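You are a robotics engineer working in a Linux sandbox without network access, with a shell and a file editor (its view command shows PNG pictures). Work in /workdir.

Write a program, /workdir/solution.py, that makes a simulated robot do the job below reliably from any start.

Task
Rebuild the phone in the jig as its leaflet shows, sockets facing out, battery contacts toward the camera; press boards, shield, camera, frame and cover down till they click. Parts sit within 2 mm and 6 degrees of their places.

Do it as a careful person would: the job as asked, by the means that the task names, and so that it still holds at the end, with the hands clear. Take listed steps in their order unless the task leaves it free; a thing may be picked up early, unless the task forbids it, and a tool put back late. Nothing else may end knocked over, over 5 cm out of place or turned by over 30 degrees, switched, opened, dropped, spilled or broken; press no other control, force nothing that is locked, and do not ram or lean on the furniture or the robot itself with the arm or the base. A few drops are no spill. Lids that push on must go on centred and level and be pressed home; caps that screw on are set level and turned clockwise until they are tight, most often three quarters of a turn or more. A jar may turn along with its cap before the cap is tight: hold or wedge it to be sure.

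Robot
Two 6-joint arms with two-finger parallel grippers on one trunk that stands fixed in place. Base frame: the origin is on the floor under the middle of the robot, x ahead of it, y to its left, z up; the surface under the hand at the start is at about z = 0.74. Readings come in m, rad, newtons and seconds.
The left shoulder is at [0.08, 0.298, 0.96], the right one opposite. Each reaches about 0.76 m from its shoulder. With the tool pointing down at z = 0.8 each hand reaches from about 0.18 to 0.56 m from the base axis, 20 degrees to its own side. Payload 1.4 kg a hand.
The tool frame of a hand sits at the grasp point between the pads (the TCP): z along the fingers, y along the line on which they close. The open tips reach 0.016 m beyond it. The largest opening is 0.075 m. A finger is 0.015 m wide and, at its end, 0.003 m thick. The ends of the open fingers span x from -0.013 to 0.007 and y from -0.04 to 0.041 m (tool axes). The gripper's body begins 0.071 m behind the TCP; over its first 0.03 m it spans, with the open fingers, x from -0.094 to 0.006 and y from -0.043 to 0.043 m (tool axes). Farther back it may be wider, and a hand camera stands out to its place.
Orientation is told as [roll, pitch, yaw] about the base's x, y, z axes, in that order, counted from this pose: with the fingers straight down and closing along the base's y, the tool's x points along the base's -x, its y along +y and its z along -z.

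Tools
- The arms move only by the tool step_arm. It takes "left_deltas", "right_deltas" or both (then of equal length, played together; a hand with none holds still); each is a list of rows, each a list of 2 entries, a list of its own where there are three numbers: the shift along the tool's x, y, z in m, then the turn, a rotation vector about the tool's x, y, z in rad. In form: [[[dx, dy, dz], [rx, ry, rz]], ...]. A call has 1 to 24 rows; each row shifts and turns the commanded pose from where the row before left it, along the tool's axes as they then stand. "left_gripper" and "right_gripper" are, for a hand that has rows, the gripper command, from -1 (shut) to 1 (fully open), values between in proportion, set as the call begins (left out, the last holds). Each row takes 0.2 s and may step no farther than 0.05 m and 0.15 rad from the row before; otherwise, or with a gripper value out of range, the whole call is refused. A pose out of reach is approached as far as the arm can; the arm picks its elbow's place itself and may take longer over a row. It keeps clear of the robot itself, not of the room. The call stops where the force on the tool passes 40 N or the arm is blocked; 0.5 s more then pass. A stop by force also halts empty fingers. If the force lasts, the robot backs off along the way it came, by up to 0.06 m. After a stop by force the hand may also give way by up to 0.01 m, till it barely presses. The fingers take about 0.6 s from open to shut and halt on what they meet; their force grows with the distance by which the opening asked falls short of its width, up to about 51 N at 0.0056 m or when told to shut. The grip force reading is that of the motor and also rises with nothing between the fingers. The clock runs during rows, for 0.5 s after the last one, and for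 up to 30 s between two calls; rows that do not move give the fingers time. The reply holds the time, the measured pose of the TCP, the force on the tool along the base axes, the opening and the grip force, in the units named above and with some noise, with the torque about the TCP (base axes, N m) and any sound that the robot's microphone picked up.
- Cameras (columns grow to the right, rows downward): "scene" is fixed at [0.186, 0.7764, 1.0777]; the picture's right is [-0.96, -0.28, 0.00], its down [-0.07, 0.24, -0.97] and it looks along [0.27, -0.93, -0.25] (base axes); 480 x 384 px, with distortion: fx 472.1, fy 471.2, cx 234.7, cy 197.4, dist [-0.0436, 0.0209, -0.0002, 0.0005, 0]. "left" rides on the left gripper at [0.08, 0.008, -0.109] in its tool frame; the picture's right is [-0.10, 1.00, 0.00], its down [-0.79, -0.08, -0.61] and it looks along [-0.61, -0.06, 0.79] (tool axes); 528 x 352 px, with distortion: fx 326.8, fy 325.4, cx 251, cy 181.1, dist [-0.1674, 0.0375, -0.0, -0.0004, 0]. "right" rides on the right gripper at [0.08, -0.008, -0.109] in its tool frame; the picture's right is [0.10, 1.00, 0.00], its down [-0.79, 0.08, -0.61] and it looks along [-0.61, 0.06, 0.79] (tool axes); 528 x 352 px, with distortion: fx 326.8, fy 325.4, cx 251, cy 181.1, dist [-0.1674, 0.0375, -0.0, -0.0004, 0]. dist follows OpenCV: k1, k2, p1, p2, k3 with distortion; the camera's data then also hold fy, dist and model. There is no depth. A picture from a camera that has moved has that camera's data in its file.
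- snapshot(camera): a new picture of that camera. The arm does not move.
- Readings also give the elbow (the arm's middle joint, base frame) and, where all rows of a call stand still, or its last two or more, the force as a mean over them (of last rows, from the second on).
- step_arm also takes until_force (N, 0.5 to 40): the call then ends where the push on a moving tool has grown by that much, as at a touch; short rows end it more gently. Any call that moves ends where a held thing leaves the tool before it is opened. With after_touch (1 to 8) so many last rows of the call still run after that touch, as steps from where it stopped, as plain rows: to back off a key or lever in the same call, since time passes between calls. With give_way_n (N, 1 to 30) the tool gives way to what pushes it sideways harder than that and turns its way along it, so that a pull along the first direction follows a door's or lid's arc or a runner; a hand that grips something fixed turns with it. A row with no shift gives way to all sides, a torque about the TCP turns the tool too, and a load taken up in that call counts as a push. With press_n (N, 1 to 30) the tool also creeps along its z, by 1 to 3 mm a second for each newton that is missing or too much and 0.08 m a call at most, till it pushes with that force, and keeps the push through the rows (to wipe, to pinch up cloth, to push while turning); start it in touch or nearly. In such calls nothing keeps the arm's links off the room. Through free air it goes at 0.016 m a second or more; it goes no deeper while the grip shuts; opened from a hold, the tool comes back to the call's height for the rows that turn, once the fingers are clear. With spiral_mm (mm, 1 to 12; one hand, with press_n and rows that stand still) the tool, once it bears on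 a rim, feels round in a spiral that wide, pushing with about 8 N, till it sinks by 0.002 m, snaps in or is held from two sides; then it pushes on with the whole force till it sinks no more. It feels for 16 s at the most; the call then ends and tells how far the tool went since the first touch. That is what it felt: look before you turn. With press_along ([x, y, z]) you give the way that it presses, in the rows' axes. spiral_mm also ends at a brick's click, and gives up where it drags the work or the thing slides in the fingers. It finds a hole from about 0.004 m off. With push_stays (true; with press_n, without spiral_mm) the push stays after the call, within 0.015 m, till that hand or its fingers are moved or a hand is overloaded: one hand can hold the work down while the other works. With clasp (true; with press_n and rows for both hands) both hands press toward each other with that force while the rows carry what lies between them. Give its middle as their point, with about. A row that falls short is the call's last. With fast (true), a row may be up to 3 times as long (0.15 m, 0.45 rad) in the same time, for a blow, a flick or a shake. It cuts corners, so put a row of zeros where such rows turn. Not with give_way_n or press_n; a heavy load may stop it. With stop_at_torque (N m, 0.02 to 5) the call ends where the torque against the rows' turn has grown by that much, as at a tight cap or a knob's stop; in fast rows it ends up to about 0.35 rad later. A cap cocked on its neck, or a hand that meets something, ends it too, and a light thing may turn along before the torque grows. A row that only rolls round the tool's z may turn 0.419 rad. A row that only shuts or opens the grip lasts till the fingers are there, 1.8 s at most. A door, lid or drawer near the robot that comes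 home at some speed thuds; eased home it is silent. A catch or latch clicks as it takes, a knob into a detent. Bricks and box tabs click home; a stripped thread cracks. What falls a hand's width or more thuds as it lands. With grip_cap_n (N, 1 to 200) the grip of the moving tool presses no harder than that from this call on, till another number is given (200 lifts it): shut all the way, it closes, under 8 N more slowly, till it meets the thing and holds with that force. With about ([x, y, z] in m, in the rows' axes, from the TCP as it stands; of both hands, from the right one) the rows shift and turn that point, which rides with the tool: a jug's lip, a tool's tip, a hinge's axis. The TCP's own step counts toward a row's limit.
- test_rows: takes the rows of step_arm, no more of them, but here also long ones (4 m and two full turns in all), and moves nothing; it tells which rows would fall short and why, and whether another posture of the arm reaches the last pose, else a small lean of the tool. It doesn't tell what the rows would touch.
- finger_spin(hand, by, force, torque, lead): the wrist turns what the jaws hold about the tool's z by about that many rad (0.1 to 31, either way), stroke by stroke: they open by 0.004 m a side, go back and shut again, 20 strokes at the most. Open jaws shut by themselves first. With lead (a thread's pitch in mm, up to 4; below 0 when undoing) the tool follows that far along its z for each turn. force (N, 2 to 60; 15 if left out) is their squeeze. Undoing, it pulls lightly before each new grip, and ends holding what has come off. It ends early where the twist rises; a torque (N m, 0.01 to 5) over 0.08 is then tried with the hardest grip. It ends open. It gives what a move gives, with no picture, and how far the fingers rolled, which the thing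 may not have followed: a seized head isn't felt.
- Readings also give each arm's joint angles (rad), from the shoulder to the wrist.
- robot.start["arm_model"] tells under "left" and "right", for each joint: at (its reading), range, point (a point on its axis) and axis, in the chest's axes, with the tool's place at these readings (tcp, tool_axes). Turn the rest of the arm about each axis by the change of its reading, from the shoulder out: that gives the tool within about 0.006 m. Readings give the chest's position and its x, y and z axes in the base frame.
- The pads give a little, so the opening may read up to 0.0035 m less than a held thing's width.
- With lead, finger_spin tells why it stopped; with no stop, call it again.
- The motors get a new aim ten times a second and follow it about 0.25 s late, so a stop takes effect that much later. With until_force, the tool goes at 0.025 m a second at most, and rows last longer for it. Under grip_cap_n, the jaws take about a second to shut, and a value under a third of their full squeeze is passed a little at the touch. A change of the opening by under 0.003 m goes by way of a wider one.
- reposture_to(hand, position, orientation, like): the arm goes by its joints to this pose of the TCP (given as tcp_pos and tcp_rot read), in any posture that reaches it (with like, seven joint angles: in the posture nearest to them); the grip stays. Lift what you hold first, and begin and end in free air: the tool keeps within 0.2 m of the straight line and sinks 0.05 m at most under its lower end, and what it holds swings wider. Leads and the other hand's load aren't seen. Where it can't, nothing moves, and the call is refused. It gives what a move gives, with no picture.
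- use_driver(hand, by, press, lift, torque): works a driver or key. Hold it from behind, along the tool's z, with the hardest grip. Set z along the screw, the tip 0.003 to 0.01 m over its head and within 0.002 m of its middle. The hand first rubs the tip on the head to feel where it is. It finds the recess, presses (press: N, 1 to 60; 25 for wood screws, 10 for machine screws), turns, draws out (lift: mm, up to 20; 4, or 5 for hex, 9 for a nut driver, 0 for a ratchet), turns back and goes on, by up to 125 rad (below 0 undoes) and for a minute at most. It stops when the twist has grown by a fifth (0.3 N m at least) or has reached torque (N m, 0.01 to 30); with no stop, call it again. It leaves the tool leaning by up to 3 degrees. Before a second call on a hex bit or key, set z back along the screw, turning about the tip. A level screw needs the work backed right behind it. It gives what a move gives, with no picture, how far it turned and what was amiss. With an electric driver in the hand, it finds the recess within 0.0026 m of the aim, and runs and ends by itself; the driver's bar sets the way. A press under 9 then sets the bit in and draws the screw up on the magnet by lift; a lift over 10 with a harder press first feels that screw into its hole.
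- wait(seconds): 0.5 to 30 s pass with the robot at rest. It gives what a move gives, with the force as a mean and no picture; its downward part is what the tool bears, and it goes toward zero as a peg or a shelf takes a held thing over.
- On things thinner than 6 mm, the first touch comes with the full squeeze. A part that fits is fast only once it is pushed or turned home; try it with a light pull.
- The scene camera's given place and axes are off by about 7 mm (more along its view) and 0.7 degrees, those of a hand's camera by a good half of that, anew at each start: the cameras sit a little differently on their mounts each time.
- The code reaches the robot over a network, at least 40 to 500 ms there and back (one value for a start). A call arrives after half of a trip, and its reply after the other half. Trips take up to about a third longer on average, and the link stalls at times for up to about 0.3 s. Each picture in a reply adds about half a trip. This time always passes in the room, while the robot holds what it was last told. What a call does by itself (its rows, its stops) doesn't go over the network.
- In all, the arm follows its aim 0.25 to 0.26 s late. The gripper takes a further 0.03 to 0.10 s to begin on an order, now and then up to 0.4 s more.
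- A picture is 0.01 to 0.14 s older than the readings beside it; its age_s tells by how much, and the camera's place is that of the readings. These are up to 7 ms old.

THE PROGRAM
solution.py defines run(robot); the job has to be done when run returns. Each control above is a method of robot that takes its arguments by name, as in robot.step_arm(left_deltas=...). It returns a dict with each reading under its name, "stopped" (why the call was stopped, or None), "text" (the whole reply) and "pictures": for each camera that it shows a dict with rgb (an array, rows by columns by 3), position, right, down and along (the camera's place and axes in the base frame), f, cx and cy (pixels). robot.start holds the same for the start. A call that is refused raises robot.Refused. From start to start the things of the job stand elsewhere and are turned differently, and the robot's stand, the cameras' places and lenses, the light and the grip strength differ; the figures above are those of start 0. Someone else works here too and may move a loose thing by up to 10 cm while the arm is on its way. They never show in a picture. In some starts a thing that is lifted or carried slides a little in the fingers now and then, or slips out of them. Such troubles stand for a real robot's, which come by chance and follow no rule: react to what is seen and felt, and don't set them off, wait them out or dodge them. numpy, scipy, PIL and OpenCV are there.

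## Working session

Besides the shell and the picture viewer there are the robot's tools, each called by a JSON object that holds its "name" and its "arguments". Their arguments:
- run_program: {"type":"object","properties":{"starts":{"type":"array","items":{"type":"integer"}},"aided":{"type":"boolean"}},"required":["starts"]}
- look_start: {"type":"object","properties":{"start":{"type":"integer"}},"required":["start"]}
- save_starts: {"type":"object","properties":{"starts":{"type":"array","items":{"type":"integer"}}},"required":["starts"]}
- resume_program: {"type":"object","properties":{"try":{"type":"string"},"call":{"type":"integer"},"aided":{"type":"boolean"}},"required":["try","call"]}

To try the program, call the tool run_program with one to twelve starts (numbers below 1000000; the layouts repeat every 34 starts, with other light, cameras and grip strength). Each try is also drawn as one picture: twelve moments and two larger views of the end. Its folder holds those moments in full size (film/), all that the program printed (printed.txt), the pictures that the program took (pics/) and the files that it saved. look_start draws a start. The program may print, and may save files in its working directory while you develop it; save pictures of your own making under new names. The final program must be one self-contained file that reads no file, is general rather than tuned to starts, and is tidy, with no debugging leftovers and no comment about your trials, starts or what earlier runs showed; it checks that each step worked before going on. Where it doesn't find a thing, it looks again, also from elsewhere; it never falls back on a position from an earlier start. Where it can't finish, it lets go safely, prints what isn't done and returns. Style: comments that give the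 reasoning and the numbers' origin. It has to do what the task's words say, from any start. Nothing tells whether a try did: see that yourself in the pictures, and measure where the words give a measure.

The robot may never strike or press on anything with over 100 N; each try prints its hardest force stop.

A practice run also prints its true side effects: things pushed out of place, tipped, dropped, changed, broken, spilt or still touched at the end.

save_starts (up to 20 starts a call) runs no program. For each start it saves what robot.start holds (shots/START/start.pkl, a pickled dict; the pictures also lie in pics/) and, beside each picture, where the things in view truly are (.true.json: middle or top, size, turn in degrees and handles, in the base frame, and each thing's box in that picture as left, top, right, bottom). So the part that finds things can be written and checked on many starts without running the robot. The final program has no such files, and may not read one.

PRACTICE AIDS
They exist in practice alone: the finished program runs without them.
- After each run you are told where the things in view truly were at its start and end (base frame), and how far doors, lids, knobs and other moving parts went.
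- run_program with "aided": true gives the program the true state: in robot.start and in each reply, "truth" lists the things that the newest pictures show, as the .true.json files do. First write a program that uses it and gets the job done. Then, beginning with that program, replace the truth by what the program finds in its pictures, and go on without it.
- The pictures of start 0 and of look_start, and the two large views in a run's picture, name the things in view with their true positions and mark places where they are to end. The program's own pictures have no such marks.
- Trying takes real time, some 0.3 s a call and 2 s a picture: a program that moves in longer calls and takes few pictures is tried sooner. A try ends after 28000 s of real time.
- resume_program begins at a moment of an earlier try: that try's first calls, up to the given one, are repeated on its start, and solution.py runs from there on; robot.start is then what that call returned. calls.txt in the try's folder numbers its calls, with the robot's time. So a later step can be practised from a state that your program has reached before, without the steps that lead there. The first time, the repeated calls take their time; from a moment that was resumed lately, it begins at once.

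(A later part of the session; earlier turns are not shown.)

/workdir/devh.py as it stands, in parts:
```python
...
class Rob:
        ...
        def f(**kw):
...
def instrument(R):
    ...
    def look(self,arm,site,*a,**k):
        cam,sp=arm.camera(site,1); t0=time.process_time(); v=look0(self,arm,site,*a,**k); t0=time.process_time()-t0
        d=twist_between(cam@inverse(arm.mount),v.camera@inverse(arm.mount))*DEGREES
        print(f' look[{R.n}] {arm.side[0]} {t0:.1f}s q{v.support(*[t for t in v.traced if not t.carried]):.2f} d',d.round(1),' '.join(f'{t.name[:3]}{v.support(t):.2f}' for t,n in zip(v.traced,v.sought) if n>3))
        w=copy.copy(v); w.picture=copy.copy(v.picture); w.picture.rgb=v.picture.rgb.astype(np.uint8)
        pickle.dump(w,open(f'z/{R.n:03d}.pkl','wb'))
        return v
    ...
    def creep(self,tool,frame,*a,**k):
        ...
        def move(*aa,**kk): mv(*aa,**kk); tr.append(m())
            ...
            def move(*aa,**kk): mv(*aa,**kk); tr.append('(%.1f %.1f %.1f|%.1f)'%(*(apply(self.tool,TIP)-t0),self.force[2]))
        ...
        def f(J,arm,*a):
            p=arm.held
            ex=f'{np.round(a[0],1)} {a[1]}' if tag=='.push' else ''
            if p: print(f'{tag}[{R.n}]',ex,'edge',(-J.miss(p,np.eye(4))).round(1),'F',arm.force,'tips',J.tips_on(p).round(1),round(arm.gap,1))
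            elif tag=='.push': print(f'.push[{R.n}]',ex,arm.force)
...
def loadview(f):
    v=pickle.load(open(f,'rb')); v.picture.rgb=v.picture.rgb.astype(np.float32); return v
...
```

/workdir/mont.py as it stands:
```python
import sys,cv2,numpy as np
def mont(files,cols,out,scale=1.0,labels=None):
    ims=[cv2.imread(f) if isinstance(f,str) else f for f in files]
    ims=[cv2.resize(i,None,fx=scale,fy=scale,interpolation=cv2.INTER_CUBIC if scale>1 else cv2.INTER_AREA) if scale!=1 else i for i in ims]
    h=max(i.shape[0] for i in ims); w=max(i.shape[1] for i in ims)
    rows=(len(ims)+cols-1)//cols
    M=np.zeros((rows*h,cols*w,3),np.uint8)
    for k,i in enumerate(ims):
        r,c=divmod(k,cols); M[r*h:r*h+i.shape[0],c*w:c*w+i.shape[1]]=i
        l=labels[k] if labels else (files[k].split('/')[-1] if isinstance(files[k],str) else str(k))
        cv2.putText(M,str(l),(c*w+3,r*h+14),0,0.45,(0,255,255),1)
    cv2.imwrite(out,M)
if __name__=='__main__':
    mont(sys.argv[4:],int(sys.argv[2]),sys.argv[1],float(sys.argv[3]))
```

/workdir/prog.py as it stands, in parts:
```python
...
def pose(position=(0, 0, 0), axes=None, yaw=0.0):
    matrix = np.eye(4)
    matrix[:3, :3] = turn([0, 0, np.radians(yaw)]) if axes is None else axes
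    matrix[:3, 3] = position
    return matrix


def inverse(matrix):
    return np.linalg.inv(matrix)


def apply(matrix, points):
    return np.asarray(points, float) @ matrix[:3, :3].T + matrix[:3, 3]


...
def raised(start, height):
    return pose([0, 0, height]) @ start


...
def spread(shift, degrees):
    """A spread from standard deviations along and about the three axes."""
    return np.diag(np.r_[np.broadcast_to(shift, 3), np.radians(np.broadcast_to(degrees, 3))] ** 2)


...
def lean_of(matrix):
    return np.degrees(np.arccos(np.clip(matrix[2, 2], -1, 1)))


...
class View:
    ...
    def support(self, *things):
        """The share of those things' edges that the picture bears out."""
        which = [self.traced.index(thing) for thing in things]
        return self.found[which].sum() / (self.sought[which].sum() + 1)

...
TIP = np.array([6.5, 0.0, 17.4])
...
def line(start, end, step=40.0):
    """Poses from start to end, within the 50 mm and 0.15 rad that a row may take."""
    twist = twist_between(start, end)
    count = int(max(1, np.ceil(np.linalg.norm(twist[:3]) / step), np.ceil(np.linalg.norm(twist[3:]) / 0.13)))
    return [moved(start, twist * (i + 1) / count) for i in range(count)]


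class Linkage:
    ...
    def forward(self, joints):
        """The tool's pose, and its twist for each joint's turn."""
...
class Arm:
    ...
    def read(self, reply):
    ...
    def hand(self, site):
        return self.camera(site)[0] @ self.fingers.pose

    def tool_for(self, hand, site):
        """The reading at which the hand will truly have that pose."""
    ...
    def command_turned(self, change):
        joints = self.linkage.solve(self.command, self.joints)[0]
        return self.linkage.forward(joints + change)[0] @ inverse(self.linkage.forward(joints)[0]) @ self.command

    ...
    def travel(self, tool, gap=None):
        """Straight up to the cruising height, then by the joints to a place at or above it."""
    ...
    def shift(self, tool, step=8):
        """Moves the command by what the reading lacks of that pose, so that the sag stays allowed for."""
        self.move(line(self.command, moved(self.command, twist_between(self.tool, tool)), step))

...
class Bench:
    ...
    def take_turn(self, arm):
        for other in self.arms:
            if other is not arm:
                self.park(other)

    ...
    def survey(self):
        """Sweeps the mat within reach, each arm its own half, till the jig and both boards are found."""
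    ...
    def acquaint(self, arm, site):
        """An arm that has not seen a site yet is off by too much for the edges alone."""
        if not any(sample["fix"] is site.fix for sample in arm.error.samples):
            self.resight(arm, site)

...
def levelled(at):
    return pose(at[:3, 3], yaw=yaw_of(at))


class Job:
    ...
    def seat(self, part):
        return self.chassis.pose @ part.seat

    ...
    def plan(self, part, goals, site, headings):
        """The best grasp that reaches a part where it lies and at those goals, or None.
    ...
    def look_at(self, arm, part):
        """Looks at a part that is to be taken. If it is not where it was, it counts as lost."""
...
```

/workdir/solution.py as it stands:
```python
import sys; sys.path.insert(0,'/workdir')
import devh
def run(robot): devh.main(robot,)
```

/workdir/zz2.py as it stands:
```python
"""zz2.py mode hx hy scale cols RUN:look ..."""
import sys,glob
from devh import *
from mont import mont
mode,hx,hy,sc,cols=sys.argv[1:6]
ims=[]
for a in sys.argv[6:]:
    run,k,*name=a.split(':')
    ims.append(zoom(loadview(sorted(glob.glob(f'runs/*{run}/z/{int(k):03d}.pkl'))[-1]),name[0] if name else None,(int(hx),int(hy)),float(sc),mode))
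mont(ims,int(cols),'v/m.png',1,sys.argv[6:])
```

View /workdir/v/m.png

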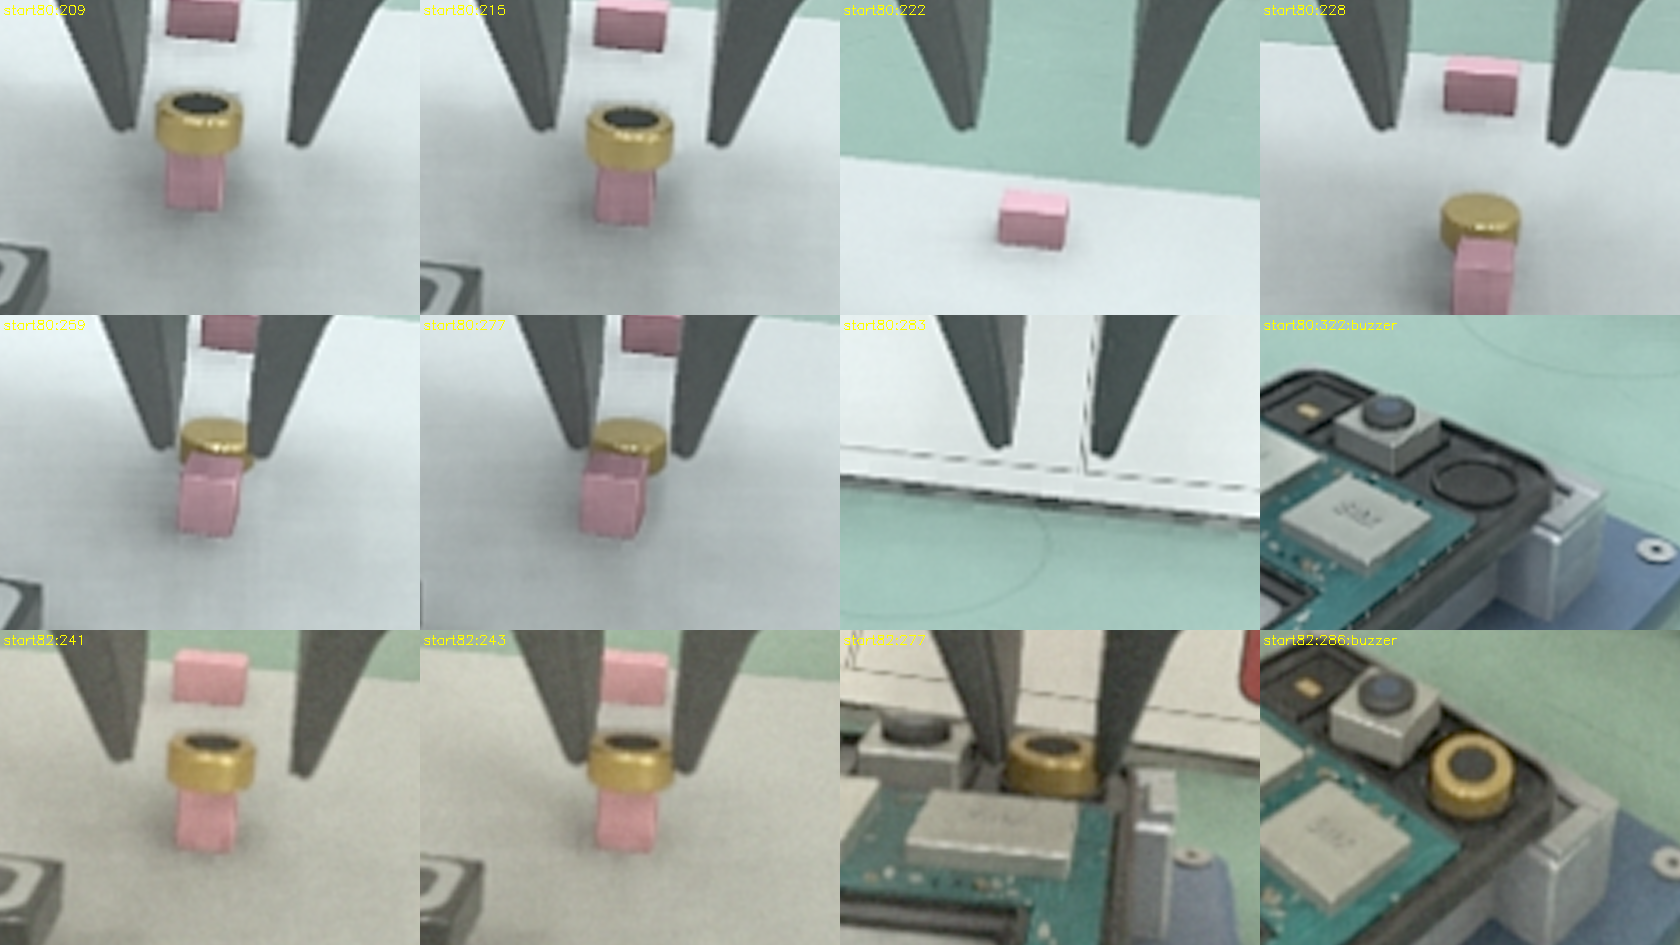

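```bash
cd /workdir; ls runs/057_start82/z | tr '\n' ' ' | cut -c1-1500; python3 zz2.py p 75 55 2.8 4 start82:288:chassis start82:297 start82:318 start82:324 start82:350 start82:355 start82:366 start82:433:buzzer start82:457:ear start82:487 start82:567 start82:742
```

```text
009.pkl 013.pkl 024.pkl 026.pkl 032.pkl 036.pkl 038.pkl 041.pkl 052.pkl 054.pkl 056.pkl 065.pkl 072.pkl 074.pkl 080.pkl 083.pkl 085.pkl 093.pkl 096.pkl 1014.pkl 1017.pkl 1028.pkl 103.pkl 1038.pkl 1045.pkl 1050.pkl 1061.pkl 1068.pkl 1071.pkl 108.pkl 1082.pkl 1087.pkl 1090.pkl 1092.pkl 1098.pkl 1102.pkl 1113.pkl 1115.pkl 1129.pkl 1136.pkl 114.pkl 1145.pkl 1153.pkl 116.pkl 1161.pkl 1170.pkl 1172.pkl 1174.pkl 1184.pkl 1188.pkl 1203.pkl 1210.pkl 1213.pkl 122.pkl 1225.pkl 1237.pkl 1246.pkl 125.pkl 1261.pkl 1266.pkl 1270.pkl 1272.pkl 1279.pkl 1283.pkl 1287.pkl 1293.pkl 1298.pkl 1305.pkl 1307.pkl 1309.pkl 1314.pkl 1325.pkl 133.pkl 1336.pkl 1343.pkl 1348.pkl 1361.pkl 1373.pkl 1381.pkl 139.pkl 1397.pkl 1401.pkl 1404.pkl 1406.pkl 141.pkl 1411.pkl 1415.pkl 1417.pkl 1429.pkl 1436.pkl 1445.pkl 1453.pkl 1464.pkl 1466.pkl 1468.pkl 1480.pkl 1488.pkl 150.pkl 1501.pkl 1509.pkl 1518.pkl 152.pkl 157.pkl 161.pkl 166.pkl 168.pkl 175.pkl 179.pkl 182.pkl 184.pkl 192.pkl 195.pkl 202.pkl 208.pkl 220.pkl 222.pkl 224.pkl 228.pkl 239.pkl 241.pkl 243.pkl 249.pkl 252.pkl 256.pkl 259.pkl 265.pkl 271.pkl 277.pkl 284.pkl 286.pkl 288.pkl 293.pkl 297.pkl 318.pkl 322.pkl 324.pkl 344.pkl 350.pkl 355.pkl 366.pkl 376.pkl 380.pkl 393.pkl 398.pkl 401.pkl 403.pkl 409.pkl 414.pkl 419.pkl 424.pkl 433.pkl 435.pkl 437.pkl 443.pkl 445.pkl 451.pkl 457.pkl 459.pkl 461.pkl 465.pkl 472.pkl 487.pkl 492.pkl 503.pkl 514.pkl 523.pkl 530.pkl 550.pkl 554.pkl 556.pkl 567.pkl 579.pkl 586.pkl 600.pkl 604.pkl 609.pkl 611.pkl 617.pkl 622.
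```

View /workdir/v/m.png

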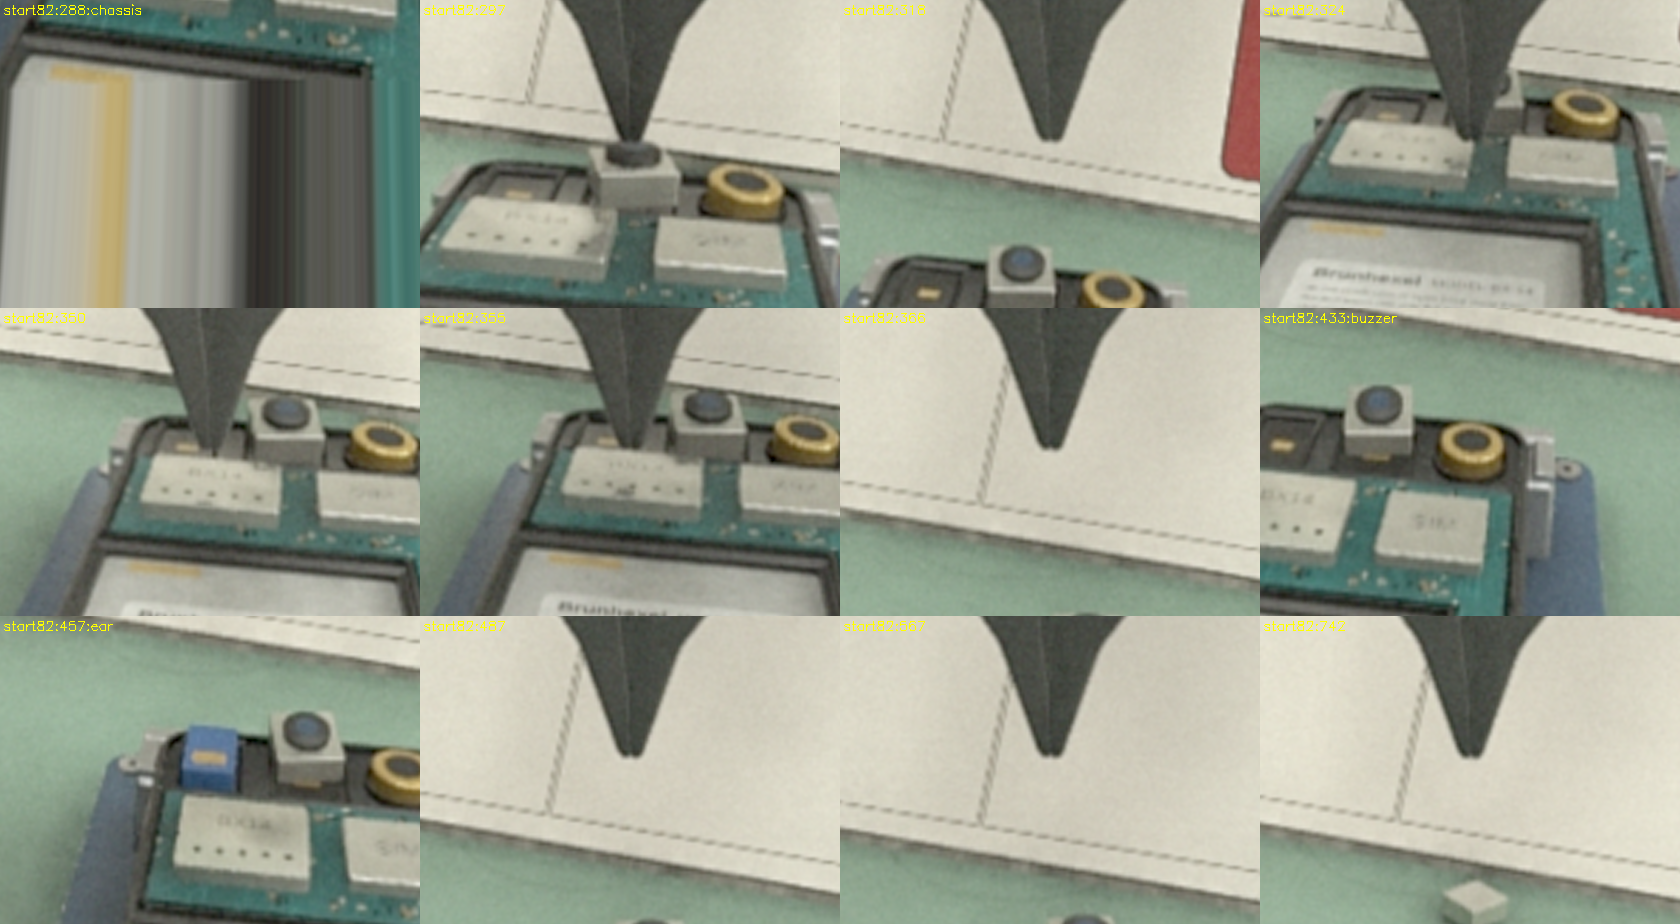

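```bash
cd /workdir; sed -n '/^TAMPED/,/^RECOVER/p' runs/057_start79/printed.txt | cut -c1-230 | grep -v "^  weigh" | head -70
```

```text
TAMPED[330]
 look[332] l 0.6s q0.73 d [ 0.   0.4 -0.4  0.  -0.1  0. ] jig0.79 cha0.71 buz0.84 fin0.56 ear0.42
 look[334] l 0.4s q0.69 d [-0.1 -0.9  0.3  0.1  0.   0. ] jig0.62 cha0.71 fin0.73 ear0.55
 look[336] l 0.4s q0.72 d [ 0.  -0.1  0.1 -0.1 -0.1  0. ] jig0.56 cha0.73 buz0.84 fin0.64 ear0.52
INSPECT[336] buzzer [-0.4 -0.7 -0.2  0.5 -0.1  0. ] sd [0.2 0.3 0.1 0.9 0.9 2. ] False 0
   TRUTH[336] buzzer xy [-0.1 -0.7] yaw 11.0 tilt 0 [0.767, 0.772] chassis [0.573, -0.052, 0.767] -90.0
The buzzer lies 0.8 mm and 0.5 degrees off its place.
 look[338] l 0.3s q0.61 d [ 0.  -0.2  0.6 -0.1  0.   0. ] jig0.50 cha0.62 fin0.72 ear0.48
.look[338]  edge [-0.  -0.3 55.9 -0.  -0.6 -0.2] F [-4.1  3.1  0.6] tips [0.2 0.7 1.3] 8.0
  creep[340] (1.9 4.6 9.5) (-0.3 0.9 -0.9) rot [-0.2 -0.   0.1]
 look[341] l 0.5s q0.64 d [-0.1  0.3  0.5 -0.1  0.   0.1] jig0.47 cha0.65 fin0.74 ear0.58
.look[341]  edge [-0.6  0.6  9.4 -0.2 -0.1  0.2] F [-0.1  1.   1.4] tips [0.3 0.9 1.2] 8.0
  creep[350] (-0.7 0.5 5.0) (-1.6 -1.0 0.1) (-1.6 -1.0 -1.5) (0.3 1.2 -0.9) (0.9 1.0 -1.3) (0.6 1.1 -0.9) (0.7 1.7 -0.7) (0.4 1.1 -1.2) (0.5 1.2 -0.9) (0.4 0.8 -0.3) rot [-0.1  0.2  0.1]
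 look[351] l 0.6s q0.59 d [-0.   0.5 -1.2  0.   0.   0. ] jig0.55 cha0.59 fin0.70 ear0.43
.look[351]  edge [ 0.1  0.8  2.6 -0.2  0.3  0. ] F [ 5.5 -3.4 -1.1] tips [0.3 1.  1.2] 8.0
hover[351]  edge [ 0.1  0.8  2.6 -0.2  0.3  0. ] F [ 5.5 -3.4 -1.1] tips [0.3 1.  1.2] 8.0
 look[357] l 0.5s q0.59 d [ 0.   0.   1.   0.  -0.1 -0. ] jig0.53 cha0.59 fin0.69 ear0.46
.look[357]  edge [ 0.4  0.8  2.5 -0.1  0.2  0.3] F [-1.   1.1  2.5] tips [0.3 1.  1.2] 8.0
  steer[357] (0.1 0.8 2.6|3.3 5.5 -1.1) (0.2 0.4 2.3|3.2 6.1 -0.3) (-0.7 -0.1 1.3|-0.9 -1.0 0.9) (-0.5 -0.1 1.5|1.3 2.3 0.6) (-0.4 -0.2 1.4|-0.4 -0.0 0.6) (0.3 0.7 1.2|-1.1 -1.0 2.5)
 look[363] l 0.5s q0.59 d [ 0.3  0.4  0.2  0.  -0.   0.2] jig0.49 cha0.59 fin0.74 ear0.49
.look[363]  edge [-0.5 -1.   2.3 -0.2  0.3  0.6] F [-1.8  2.1  1.6] tips [0.3 1.  1.2] 8.0
  steer[363] (0.4 0.8 2.5|-1.1 -1.0 2.5) (0.4 0.8 2.7|2.6 3.9 0.5) (0.5 0.3 2.5|-4.4 -3.5 1.6) (0.7 0.6 3.0|3.0 4.9 1.5) (0.5 0.6 2.7|1.3 2.4 1.4) (-0.1 -1.4 2.2|-2.1 -1.8 1.6)
 look[367] l 0.7s q0.57 d [ 0.2 -0.1  0.5 -0.  -0.   0. ] jig0.52 cha0.58 fin0.73 ear0.44
.look[367]  edge [-0.3 -2.2  0.8 -0.8  0.3  0.6] F [-6.   5.9  1.2] tips [0.3 0.9 1.2] 8.0
  steer[367] (-0.5 -1.0 2.3|-2.1 -1.8 1.6) (-1.7 -2.3 1.5|-6.3 -9.0 2.8) (-0.9 -2.1 1.6|-0.0 0.4 0.7) (-1.0 -2.5 0.5|-5.8 -6.1 1.2)
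 look[370] l 0.6s q0.58 d [-0.3 -0.1  0.2 -0.   0.1 -0. ] jig0.51 cha0.58 fin0.71 ear0.43
.look[370]  edge [ 0.1 -1.8  0.7 -0.4  0.1  0.8] F [-4.2  4.2  2.1] tips [0.3 0.9 1.2] 8.0
  steer[370] (-0.3 -2.2 0.8|-5.8 -6.1 1.2) (0.4 -1.2 1.9|-1.5 -0.9 1.3) (0.2 -1.1 0.8|-4.2 -4.2 2.1)
 look[372] l 1.0s q0.57 d [ 0.   0.1  0.1  0.1 -0.  -0. ] jig0.52 cha0.58 fin0.72 ear0.45
.look[372]  edge [ 0.1 -2.   1.9 -7.9  0.2  0.8] F [-3.2  1.2  3.4] tips [0.3 1.  0.1] 8.0
  steer[372] (0.1 -1.8 0.7|-4.1 -4.3 2.1) (0.3 -1.8 0.8|-1.2 -3.2 3.4)
 look[374] l 0.4s q0.56 d [-0.4 -0.7  0.2 -0.  -0.  -0.1] jig0.54 cha0.56 fin0.70 ear0.54
.look[374]  edge [ 0.1 -1.6  1.7 -6.9  0.3  0.9] F [-1.9  1.7  4.2] tips [0.2 0.7 0.1] 8.0
  steer[374] (0.1 -2.0 1.9|-1.2 -3.2 3.4) (-0.6 -1.4 1.7|-1.7 -1.9 4.2)
 look[380] l 1.0s q0.58 d [-1.  -1.5  0.3  0.   0.1 -0.1] jig0.60 cha0.58 fin0.70 ear0.53
.look[380]  edge [ 0.  -2.   0.5  1.2  1.2  1.3] F [-2.5  0.4  5.2] tips [0.3 1.2 1.2] 8.0
  steer[380] (0.1 -1.6 1.7|-1.7 -1.9 4.2) (-0.4 -1.2 1.9|2.6 1.0 3.2) (-1.6 -0.2 2.0|3.8 1.4 5.2) (-1.5 -0.4 1.5|-1.8 -5.3 6.0) (-1.4 -0.5 1.5|-3.0 -5.4 4.7) (-1.2 -0.4 1.7|-0.4 -2.5 5.2)
 look[382] l 0.5s q0.58 d [-0.3 -0.5  0.4  0.  -0.  -0. ] jig0.56 cha0.58 fin0.73 ear0.59
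.look[382]  edge [ 0.1 -2.1  0.6  1.2  1.2  1.3] F [-5.5  3.8  4.6] tips [0.3 1.2 1.2] 8.0
  steer[382] (0.0 -2.0 0.5|-0.4 -2.5 5.2) (0.0 -2.1 0.3|-3.7 -5.5 4.6)
 look[388] l 0.5s q0.57 d [-0.4 -0.3  0.3  0.1  0.  -0. ] jig0.56 cha0.57 fin0.71 ear0.53
.look[388]  edge [ 0.  -2.1  0.5  1.2  1.7  0.7] F [-4.4 -1.1  6.7] tips [0.3 1.1 1.2] 8.0
  steer[388] (0.1 -2.1 0.6|-3.7 -5.5 4.6) (0.2 -1.8 1.0|2.2 0.2 4.5) (0.4 -2.3 0.5|-2.4 -6.0 6.5) (0.1 -2.0 0.3|-4.4 -10.7 7.8) (0.2 -1.9 0.7|-0.5 -4.6 6.2) (0.3 -1.9 0.6|1.2 -4.4 6.7)
 look[394] l 0.5s q0.57 d [-0.2 -0.5  0.6  0.1  0.   0. ] jig0.55 cha0.57 fin0.68 ear0.53
.look[394]  edge [ 0.1 -1.9  0.5  1.1  2.1  0.3] F [-11.4   3.2   6.4] tips [0.3 1.1 1.3] 8.0
  steer[394] (0.0 -2.1 0.5|1.2 -4.4 6.7) (-0.0 -2.3 0.2|-5.4 -11.1 7.2) (-0.0 -2.1 0.4|-1.0 -6.4 6.0) (-0.2 -2.2 0.1|-5.9 -11.9 7.2) (0.1 -1.9 0.6|0.1 -4.6 6.6) (-0.1 -2.1 0.2|-3.0 -11.4 6.4)
 look[400] l 0.5s q0.56 d [-0.1  0.4  0.6  0.  -0.   0. ] jig0.54 cha0.56 fin0.67 ear0.57
.look[400]  edge [ 0.1 -1.7  0.6  0.8  2.5 -0.1] F [-16.5   5.9   7.2] tips [0.2 1.  1.3] 8.0
  steer[400] (0.1 -1.9 0.5|-3.0 -11.4 6.4) (0.1 -1.6 0.4|-1.8 -9.4 8.4) (0.5 -1.6 0.4|-2.5 -10.5 7.6) (0.5 -1.5 0.8|0.8 -8.4 7.9) (0.6 -1.6 0.5|-5.6 -14.8 7.7) (0.9 -1.9 0.3|-5.6 -16.6 7.2)
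 look[406] l 1.2s q0.55 d [-0.4  0.1 -0.3  0.  -0.1 -0.1] jig0.55 cha0.55 fin0.71 ear0.27
.look[406]  edge [ 0.  -0.1  0.7  1.3  2.7 -0.3] F [-14.9   6.4   8.6] tips [0.2 1.  1.3] 8.0
  steer[406] (0.1 -1.7 0.6|-5.6 -16.6 7.2) (-0.0 -1.5 0.8|-4.1 -14.8 8.8) (-0.3 -1.1 1.2|-0.0 -8.4 9.1) (-0.4 -1.2 0.9|-6.7 -15.9 8.5) (0.7 0.2 1.8|2.2 -5.2 8.3) (0.3 0.0 1.4|-6.1 -15.0 8.6)
rubbed[406]  edge [ 0.  -0.1  0.7  1.3  2.7 -0.3] F [-14.9   6.4   8.6] tips [0.2 1.  1.3] 8.0
  relax[407] F8.6 (51.4 -15.9 68.6|-1.0)
  lift[410] F0.0 (1.4 -0.6 11.8|-1.5) (2.7 -1.1 29.8|-2.6)
 look[412] l 0.6s q0.69 d [-0.1  0.1  0.2 -0.   0.  -0. ] jig0.54 cha0.71 ear0.08 fin0.73
 look[414] l 0.6s q0.67 d [-0.1 -0.2  0.   0.   0.   0. ] jig0.62 cha0.69 ear0.25 fin0.83
 look[416] l 0.6s q0.69 d [-0.1 -0.2 -0.  -0.1  0.1 -0.1] jig0.57 cha0.72 ear0.17 fin0.79
INSPECT[416] earphone socket [-0.   0.5 -0.1  0.   0.  -0.2] sd [1.  1.  0.7 4.  4.  3. ] False 0
   TRUTH[416] earphone socket xy [-15.4  44.6] yaw 80.0 tilt 0 [0.74, 0.745] chassis [0.573, -0.052, 0.767] -90.0
   TRUTH[416] buzzer xy [-0.1  0.3] yaw 13.0 tilt 0 [0.768, 0.772] chassis [0.573, -0.052, 0.767] -90.0
the earphone socket is not in its place
RECOVER[416] 75.0
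```

```bash
cd /workdir; python3 zz2.py pd 50 36 4 2 start79:351 start79:363 start79:367 start79:372 start79:380 start79:400 start79:406
```

```text
(no output)
```

View /workdir/v/m.png

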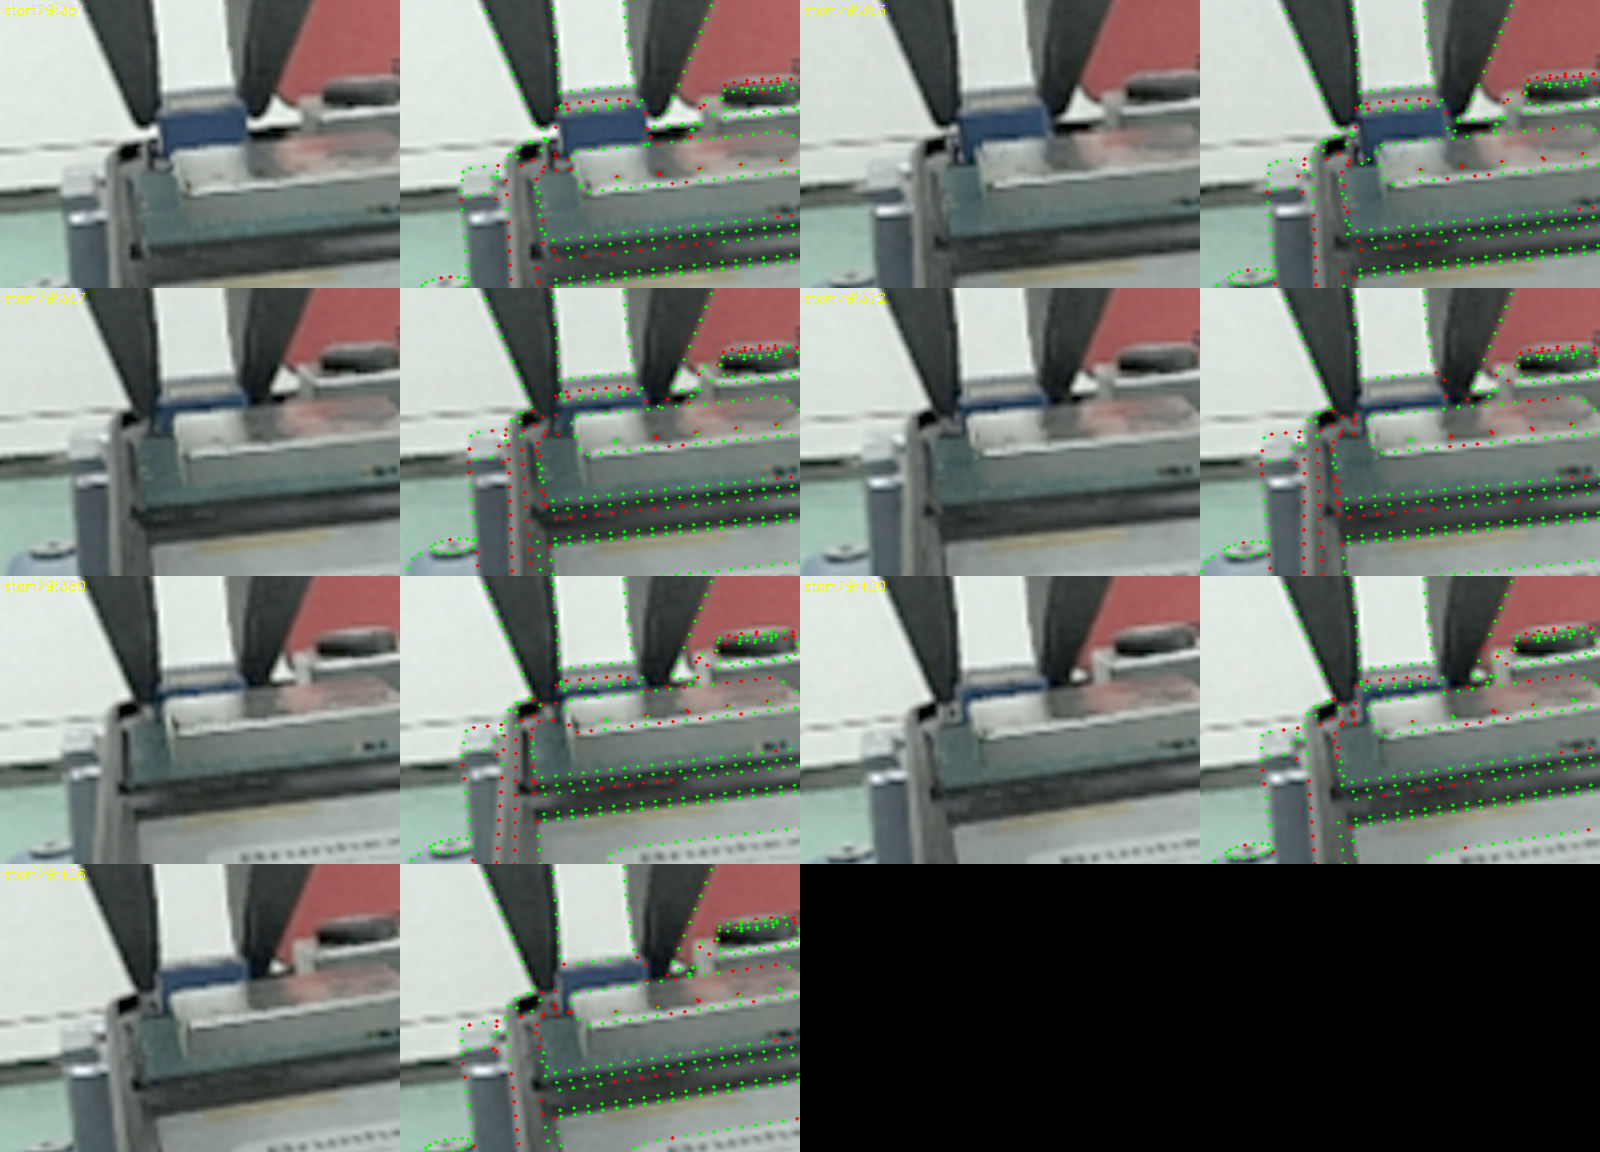

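```bash
cd /workdir; for s in 78 79 80 82 84 85; do echo $s $(ls -l --time-style=+%T runs/057_start$s/ck_*.pkl runs/057_start$s/printed.txt | awk '{print $6}' | sort | sed -n '1p;$p') $(grep END runs/057_start$s/printed.txt); done; ls -l --time-style=+%T runs/057_start82 | head -8; ps aux | head -30 | cut -c1-150
```

```text
78 18:54:18 18:59:44 END calls 128 real 361
79 18:53:57 19:08:31 END calls 473 real 915
80 18:54:02 19:15:35 END calls 859 real 1339
82 18:54:19 19:29:12 END calls 1530 real 2129
84 18:54:03 18:57:30 END calls 115 real 253
85 18:53:40 18:57:36 END calls 125 real 261
total 185024
-rw-r--r-- 1 agent agent    33067 00:00:00 calls.txt
-rw-r--r-- 1 agent agent 15813805 19:18:42 ck_1080.pkl
-rw-r--r-- 1 agent agent 16514988 19:19:04 ck_1096.pkl
-rw-r--r-- 1 agent agent  2555555 18:56:57 ck_120.pkl
-rw-r--r-- 1 agent agent 20376189 19:22:45 ck_1258.pkl
-rw-r--r-- 1 agent agent 21187327 19:23:16 ck_1276.pkl
-rw-r--r-- 1 agent agent 24625049 19:25:57 ck_1395.pkl
USER       PID %CPU %MEM    VSZ   RSS TTY      STAT START   TIME COMMAND
root         1  0.3  0.3  67344 15032 ?        S<Ll 04:35   2:52 /process_api --firecracker-init --addr 0.0.0.0:2024 --max-ws-buffer-size 32768 --bloc
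root         2  0.0  0.0      0     0 ?        S    04:35   0:00 [kthreadd]
root         3  0.0  0.0      0     0 ?        S    04:35   0:00 [pool_workqueue_release]
root         4  0.0  0.0      0     0 ?        I<   04:35   0:00 [kworker/R-rcu_gp]
root         5  0.0  0.0      0     0 ?        I<   04:35   0:00 [kworker/R-sync_wq]
root         6  0.0  0.0      0     0 ?        I<   04:35   0:00 [kworker/R-kvfree_rcu_reclaim]
root         7  0.0  0.0      0     0 ?        I<   04:35   0:00 [kworker/R-slub_flushwq]
root         8  0.0  0.0      0     0 ?        I<   04:35   0:00 [kworker/R-netns]
root        10  0.0  0.0      0     0 ?        I<   04:35   0:00 [kworker/0:0H-kblockd]
root        13  0.0  0.0      0     0 ?        I<   04:35   0:00 [kworker/R-mm_percpu_wq]
root        14  0.0  0.0      0     0 ?        S    04:35   0:00 [ksoftirqd/0]
root        15  0.0  0.0      0     0 ?        I    04:35   0:03 [rcu_preempt]
root        16  0.0  0.0      0     0 ?        S    04:35   0:00 [rcu_exp_par_gp_kthread_worker/0]
root        17  0.0  0.0      0     0 ?        S    04:35   0:00 [rcu_exp_gp_kthread_worker]
root        18  0.0  0.0      0     0 ?        S    04:35   0:00 [migration/0]
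root        19  0.0  0.0      0     0 ?        I<   04:35   0:00 [kworker/R-vmap_drain]
root        20  0.0  0.0      0     0 ?        I<   04:35   0:00 [kworker/R-vmap_drain_helpers]
root        21  0.0  0.0      0     0 ?        S    04:35   0:00 [cpuhp/0]
root        22  0.0  0.0      0     0 ?        S    04:35   0:00 [cpuhp/1]
root        23  0.0  0.0      0     0 ?        S    04:35   0:00 [migration/1]
root        24  0.0  0.0      0     0 ?        S    04:35   0:00 [ksoftirqd/1]
root        26  0.0  0.0      0     0 ?        I<   04:35   0:00 [kworker/1:0H-kblockd]
root        27  0.0  0.0      0     0 ?        S    04:35   0:00 [kdevtmpfs]
root        28  0.0  0.0      0     0 ?        I<   04:35   0:00 [kworker/R-inet_frag_wq]
root        29  0.0  0.0      0     0 ?        I    04:35   0:00 [rcu_tasks_kthread]
root        30  0.0  0.0      0     0 ?        I    04:35   0:00 [rcu_tasks_rude_kthread]
root        31  0.0  0.0      0     0 ?        I<   04:35   0:00 [kworker/R-cgroup_pidlist_destroy]
root        32  0.0  0.0      0     0 ?        S    04:35   0:00 [kauditd]
root        33  0.0  0.0      0     0 ?        S<   04:35   0:00 [pr/ttyS0]
```

```bash
cd /workdir; cat > g2.py <<'E'
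import sys,glob,re
from devh import *
name=sys.argv[1]
for d in sorted(glob.glob('runs/0[345]*')):
    fs=sorted(glob.glob(d+'/z/*.pkl'),key=lambda f:int(f.split('/')[-1][:-4]))
    try: L=open(d+'/printed.txt').read().split('\n')
    except: continue
    cur=None; looks=[]
    for l in L:
        m=re.match(r'pick\[(\d+)\] (.*) (left|right) (-?\d+) (\d+)',l)
        if m: cur=m.groups(); looks=[]; continue
        m=re.match(r' look\[(\d+)\]',l)
        if m: looks.append(int(m.group(1)))
        if cur and (l.startswith('picked') or 'no good hold' in l or 'left the tool' in l or l.startswith('RECOVER')):
            if cur[1].startswith(name) and len(looks)>=3:
                out=[]
                for n in looks[-2:]:
                    try:
                        v=loadview(f'{d}/z/{n:03d}.pkl'); P={t.name:(t,at) for t,at in v.placed}
                        F,fa=P['fingers']; gap=2*np.abs(F.solids[0].corners[:,1]).min(); t,at=P[cur[1]]
                        out.append('%4.1f (%4.1f %4.1f %4.1f) %.2f'%(gap,*apply(inverse(at)@fa,TIP),v.support(t)))
                    except Exception as e: out.append('?')
                print(d[5:],cur[0],cur[2][0],cur[4],' | '.join(out),'OK' if l.startswith('picked') else 'FAIL '+l.strip()[:30])
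            cur=None
E
python3 g2.py buzzer; python3 g2.py shield
```

```text
030_start34 56 l 40 19.1 (-0.7 -0.3  1.9) 0.86 |  9.7 (-0.1 -1.2  1.3) 0.75 OK
030_start34 132 l 40 15.1 ( 0.3 -0.4  1.3) 0.60 |  9.7 ( 0.8 -0.4  0.9) 0.62 OK
030_start34 241 l 40 15.3 ( 0.1  0.6  1.6) 0.60 |  9.7 (-0.4  0.2  1.4) 0.66 OK
030_start34 347 l 40 15.1 ( 0.5  0.3  2.0) 0.67 |  9.5 ( 0.8  0.4  1.9) 0.46 OK
033_start34 3 l 30 18.7 (-0.4 -0.1  1.1) 0.71 |  9.5 (-0.2 -0.4  1.1) 0.67 OK
034_start35 124 r 35 18.4 ( 0.6 -0.6  1.9) 0.73 |  9.7 ( 0.0 -0.8  1.4) 0.76 OK
035_start34 3 l 30 18.7 (-1.4  0.1  1.6) 0.74 |  9.7 (-0.1 -0.6  1.3) 0.67 OK
036_start34 82 l 30 19.1 (-0.5  0.6  1.9) 0.72 |  9.5 (-0.1 -0.2  1.9) 0.68 OK
037_start34 3 l 30 18.7 (-0.5 -0.2  1.1) 0.77 |  9.5 (-0.2 -0.1  1.0) 0.73 OK
038_start47 374 r 40 18.6 (-0.1  0.4  1.2) 0.83 |  9.9 (-0.1  0.2  1.3) 0.79 OK
039_start3 203 r 40 18.4 ( 0.1  0.8  1.5) 0.87 |  9.7 ( 0.1  0.2  1.6) 0.76 OK
043_start38 307 r 35 19.1 (-0.2  0.2  1.3) 0.73 |  9.6 ( 0.1 -0.5  1.5) 0.61 OK
043_start55 197 l 50 18.4 (-0.7 -0.1  1.8) 0.73 |  9.8 (-0.2 -0.8  1.9) 0.72 OK
043_start55 234 l 50 14.2 ( 0.2  0.3  1.6) 0.56 |  8.6 ( 1.0  0.5  1.9) 0.67 FAIL no good hold of the buzzer
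043_start55 315 l 50 14.2 ( 0.7 -0.0  2.4) 0.56 |  8.3 ( 0.3  0.1  2.3) 0.62 FAIL no good hold of the buzzer
043_start55 379 l 50 15.0 (-1.0 -0.1  1.4) 0.65 |  8.2 (-0.6 -0.1  1.4) 0.70 FAIL no good hold of the buzzer
052_start38 149 r 35 19.1 (-0.5 -0.6  1.8) 0.72 |  9.6 ( 0.1 -1.5  1.7) 0.59 OK
053_start55 197 l 50 18.4 (-0.6 -0.1  1.0) 0.80 |  9.9 (-0.2 -1.1  1.0) 0.63 OK
053_start55 333 l 50 18.9 (-0.2  0.9  1.8) 0.03 | 18.9 (-0.2  1.0  1.8) 0.03 FAIL RECOVER[394] 18.9
054_start55 197 l 50 18.4 (-0.9 -0.6  0.4) 0.76 | 10.2 (-0.1 -1.7  0.5) 0.55 FAIL no good hold of the buzzer
054_start55 214 l 50 18.2 ( 0.3 -0.3  1.5) 0.76 | 10.1 (-0.0 -0.8  1.6) 0.71 OK
055_start49 148 l 35 18.7 (-1.1 -1.2  1.2) 0.81 |  9.4 (-0.0 -1.8  1.2) 0.64 FAIL no good hold of the buzzer
055_start49 165 l 35 18.5 ( 0.6 -0.4  0.9) 0.78 | 10.1 (-0.0 -0.6  0.4) 0.68 OK
057_start79 205 r 35 18.4 (-0.0 -0.7  1.4) 0.79 | 10.2 (-0.1 -1.1  0.6) 0.70 OK
057_start80 191 r 35 18.6 ( 1.6 -0.3 -0.6) 0.77 | 18.6 ( 0.2  0.1  1.1) 0.79 FAIL [216] t=283.8 stopped in row 2
057_start80 220 r 35 18.3 (-0.1 -1.2  1.7) 0.38 |  9.0 (-0.0 -2.2  1.5) 0.52 FAIL no good hold of the buzzer
057_start80 262 r 35 18.9 ( 0.9  0.0  1.2) 0.35 |  9.6 ( 1.0 -0.2  0.7) 0.57 OK
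057_start82 222 r 40 18.9 ( 0.1 -0.4  0.6) 0.79 |  9.6 ( 0.0 -0.4  0.6) 0.67 FAIL [244] t=280.3 stopped in row 1
034_start35 34 l 30 28.1 (-0.1 -0.2  0.6) 0.79 | 19.8 ( 0.0 -0.8  1.1) 0.74 OK
038_start47 41 r 45 27.8 ( 0.6  0.7  0.8) 0.67 | 19.8 ( 0.1 -0.5  0.7) 0.54 OK
039_start3 41 l 50 27.8 (-1.0  1.1  0.9) 0.54 | 19.3 ( 0.2  0.3  0.8) 0.29 OK
040_start36 311 l 25 28.8 (-0.0 -0.5  0.4) 0.57 | 19.6 (-0.4  2.2  1.0) 0.42 OK
043_start38 38 r 45 28.4 (-0.0  0.1  1.1) 0.53 | 19.5 ( 0.2 -2.0  1.5) 0.48 OK
043_start55 79 l 45 27.8 (-0.5 -0.7  1.5) 0.70 | 19.7 ( 0.0 -1.5  1.4) 0.72 OK
052_start38 38 r 45 28.4 (-0.0 -1.0  1.3) 0.49 | 19.8 (-0.2 -1.1  1.2) 0.47 OK
055_start49 39 l 30 28.3 (-1.0 -0.7  1.3) 0.68 | 19.8 (-0.2 -0.6  1.1) 0.67 OK
055_start64 44 l 30 28.1 (-0.3 -0.2  1.3) 0.65 | 19.8 (-0.1 -0.5  1.6) 0.70 OK
055_start64 77 l 30 24.2 (-0.4  0.7  1.6) 0.50 | 19.3 (-0.5  0.6  1.3) 0.45 OK
055_start64 285 l 30 24.6 (-0.4 -1.1  1.4) 0.51 | 19.8 (-0.4  1.5  2.4) 0.73 FAIL no good hold of the shield
055_start64 319 l 30 24.6 (-0.6 -0.0  1.6) 0.58 | 19.8 ( 0.8  1.5  2.0) 0.65 OK
055_start64 472 l 30 24.6 ( 0.3  1.2  2.0) 0.46 | 17.7 (-0.0  1.4  2.2) 0.38 FAIL no good hold of the shield
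055_start64 498 l 30 24.6 (-0.3 -1.3  1.2) 0.58 | 19.8 (-0.3  1.4  2.2) 0.70 FAIL no good hold of the shield
055_start64 525 l 30 23.7 (-0.4  0.0  2.0) 0.59 | 19.8 (-0.3  1.7  1.9) 0.74 OK
055_start64 557 l 30 27.8 ( 0.7 -0.1  1.2) 0.49 | 19.6 ( 0.5  0.2  1.2) 0.57 OK
055_start64 679 l 30 24.2 ( 0.3  0.7  1.7) 0.75 | 19.6 (-0.1  0.5  0.9) 0.65 OK
057_start78 43 l 25 28.7 (-0.7  0.3  1.4) 0.72 | 19.8 (-0.1 -1.4 -0.2) 0.78 FAIL no good hold of the shield
057_start78 61 l 25 27.8 (-0.1  0.1  1.7) 0.69 | 17.8 (-0.6  1.0  1.6) 0.13 FAIL no good hold of the shield
057_start78 90 l 25 28.3 ( 1.1  1.2  1.6) 0.24 | 28.3 ( 1.1  1.3  1.6) 0.23 FAIL RECOVER[109] 28.29999999999999
057_start79 45 l 50 28.2 ( 0.1 -0.4  1.6) 0.59 | 19.8 ( 0.3 -0.6  1.6) 0.72 OK
057_start80 56 r 40 28.2 ( 1.2  0.8  1.7) 0.64 | 19.5 ( 0.2 -2.4  1.3) 0.46 OK
057_start82 54 l 45 28.8 ( 1.3 -0.6  1.7) 0.48 | 19.5 ( 0.1 -0.4  1.1) 0.33 OK
057_start82 101 l 45 28.5 (-0.1 -0.1  1.9) 0.44 | 19.8 (-0.0 -0.1  1.5) 0.32 OK
057_start84 52 l 35 28.5 ( 1.5  0.3  1.9) 0.73 | 17.8 ( 0.9 -4.2  2.4) 0.39 FAIL no good hold of the shield
057_start84 96 l 35 28.5 (-0.1 -0.4 10.2) 0.15 | 28.5 (-0.0 -0.3 10.2) 0.16 FAIL RECOVER[103] 28.5
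057_start85 39 l 25 28.6 (-0.3 -0.4  1.5) 0.68 | 17.5 ( 0.9 -0.9  1.5) 0.25 FAIL no good hold of the shield
057_start85 70 l 25 28.6 (-0.3  1.2  1.7) 0.52 | 17.5 (-0.4  0.8  1.6) 0.43 FAIL RECOVER[85] 28.6
057_start85 101 l 25 23.9 ( 0.6  0.1  1.6) 0.33 | 16.9 ( 0.0  0.2  0.2) 0.52 FAIL RECOVER[121] 23.90000000000000
```

```bash
cd /workdir; df -h . | tail -1; du -sh runs | tail -1; cat > exp16.py <<'E'
"""gripper semantics"""
from devh import *
import devh
def main(robot):
    R=Rob(robot); instrument(R); J=Job(R); b=J.bench
    def g(arm,gap,cap=None,rows=1):
        t0=R.t; kw={arm.side+'_deltas':[[[0,0,0],[0,0,0]]]*rows,arm.side+'_gripper':float(gap/37.5-1)}
        if cap: kw['grip_cap_n']=cap
        g0=arm.gap; r=R.step_arm(**kw); arm.read(r)
        print(f'G {g0:.1f}->{gap:.1f} cap {cap} dt {r["t"]-t0:.1f} gap {arm.gap:.1f} ff {r[arm.side+"_finger_force"]}',r['stopped'] or '')
        if r['stopped']: arm.command=arm.tool
    a=b.arms[0]
    for gap in (20,20,22,26,24,20,21,25,29): g(a,gap)
    g(a,70,5); g(a,20); g(a,24); g(a,26); g(a,0); g(a,70); g(a,0,200); g(a,75)
    b.survey()
    p=b.parts[3]; grasp=J.plan(p,[J.seat(p)],J.jig,(0,)); arm=grasp.arm; site=p.site
    T=180-lean_of(grasp.hand); print('tilt',T,arm.side)
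    zp=1.1+1.4*np.cos(np.radians(T)); dy=(4.45-zp)*np.tan(np.radians(T-45))+1.4*np.sin(np.radians(T))-grasp.tip[1]
    grasp.tip[1]+=dy; grasp.hand[1,3]+=dy
    b.take_turn(arm); b.acquaint(arm,site)
    window=np.array([1,0.85,0.56,1.5,1.2,1.5])
    target=lambda h: arm.tool_for(raised(levelled(p.pose)@grasp.hand,h),site)
    tips=lambda: levelled(p.pose)@pose(grasp.tip)
    arm.travel(target(45),18.7); J.look_at(arm,p); arm.shift(target(13)); arm.creep(target(7),tips(),(1.5,2,2,2,2,2)); J.look_at(arm,p)
    def tp(): return apply(inverse(levelled(p.pose))@arm.hand(site),TIP).round(1)
    try:
      for cap,close,op in [(7,0,12.2),(7,0,13.7),(12,0,12.2),(12,0,13.7),(200,7.7,11.9),(200,7.7,13.2),(20,0,12.2),(4,0,12.2),(200,7.7,11.9)]:
        for _ in range(3):
            arm.creep(target(0),tips(),window); J.look_at(arm,p)
            if (np.abs(tp()-grasp.tip)<1.3*window[:3]).all(): break
        t1=tp(); g(arm,close,cap); p.spread=spread((1,1,0.12),(1,1,2)); v=b.look(arm,site); print('HELD',t1,tp(),round(v.support(p),2))
        g(arm,close,None,3)
        g(arm,op); g(arm,18.7,200); p.spread=spread((1,1,0.12),(1,1,2)); J.look_at(arm,p)
        # neutralise
        for _ in range(2):
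            r=R.step_arm(**{arm.side+'_deltas':[[[0,0,0],[0,0,0]]]}); arm.read(r)
            w=np.r_[arm.force,1000*np.array(r[arm.side+'_moment'])]; tau=arm.linkage.forward(arm.joints)[1].T@w; t0=apply(arm.tool,TIP)
            tg=arm.command_turned(tau/arm.STIFFNESS); arm.move(line(arm.command,tg,10))
            print('N',w.round(1),'tau',(tau/1000).round(2),'->',arm.force,'moved',(apply(arm.tool,TIP)-t0).round(1))
    except Exception: traceback.print_exc(file=sys.stdout)
    print(f'END calls {R.n} real {time.time()-R.t0:.0f}'); print('\n'*3000)
E
printf "import sys; sys.path.insert(0,'/workdir')\nimport exp16\ndef run(robot): exp16.main(robot)\n" > solution.py
```

```text
/dev/vda        252G  6.7G   75G   9% /
4.8G	runs
```

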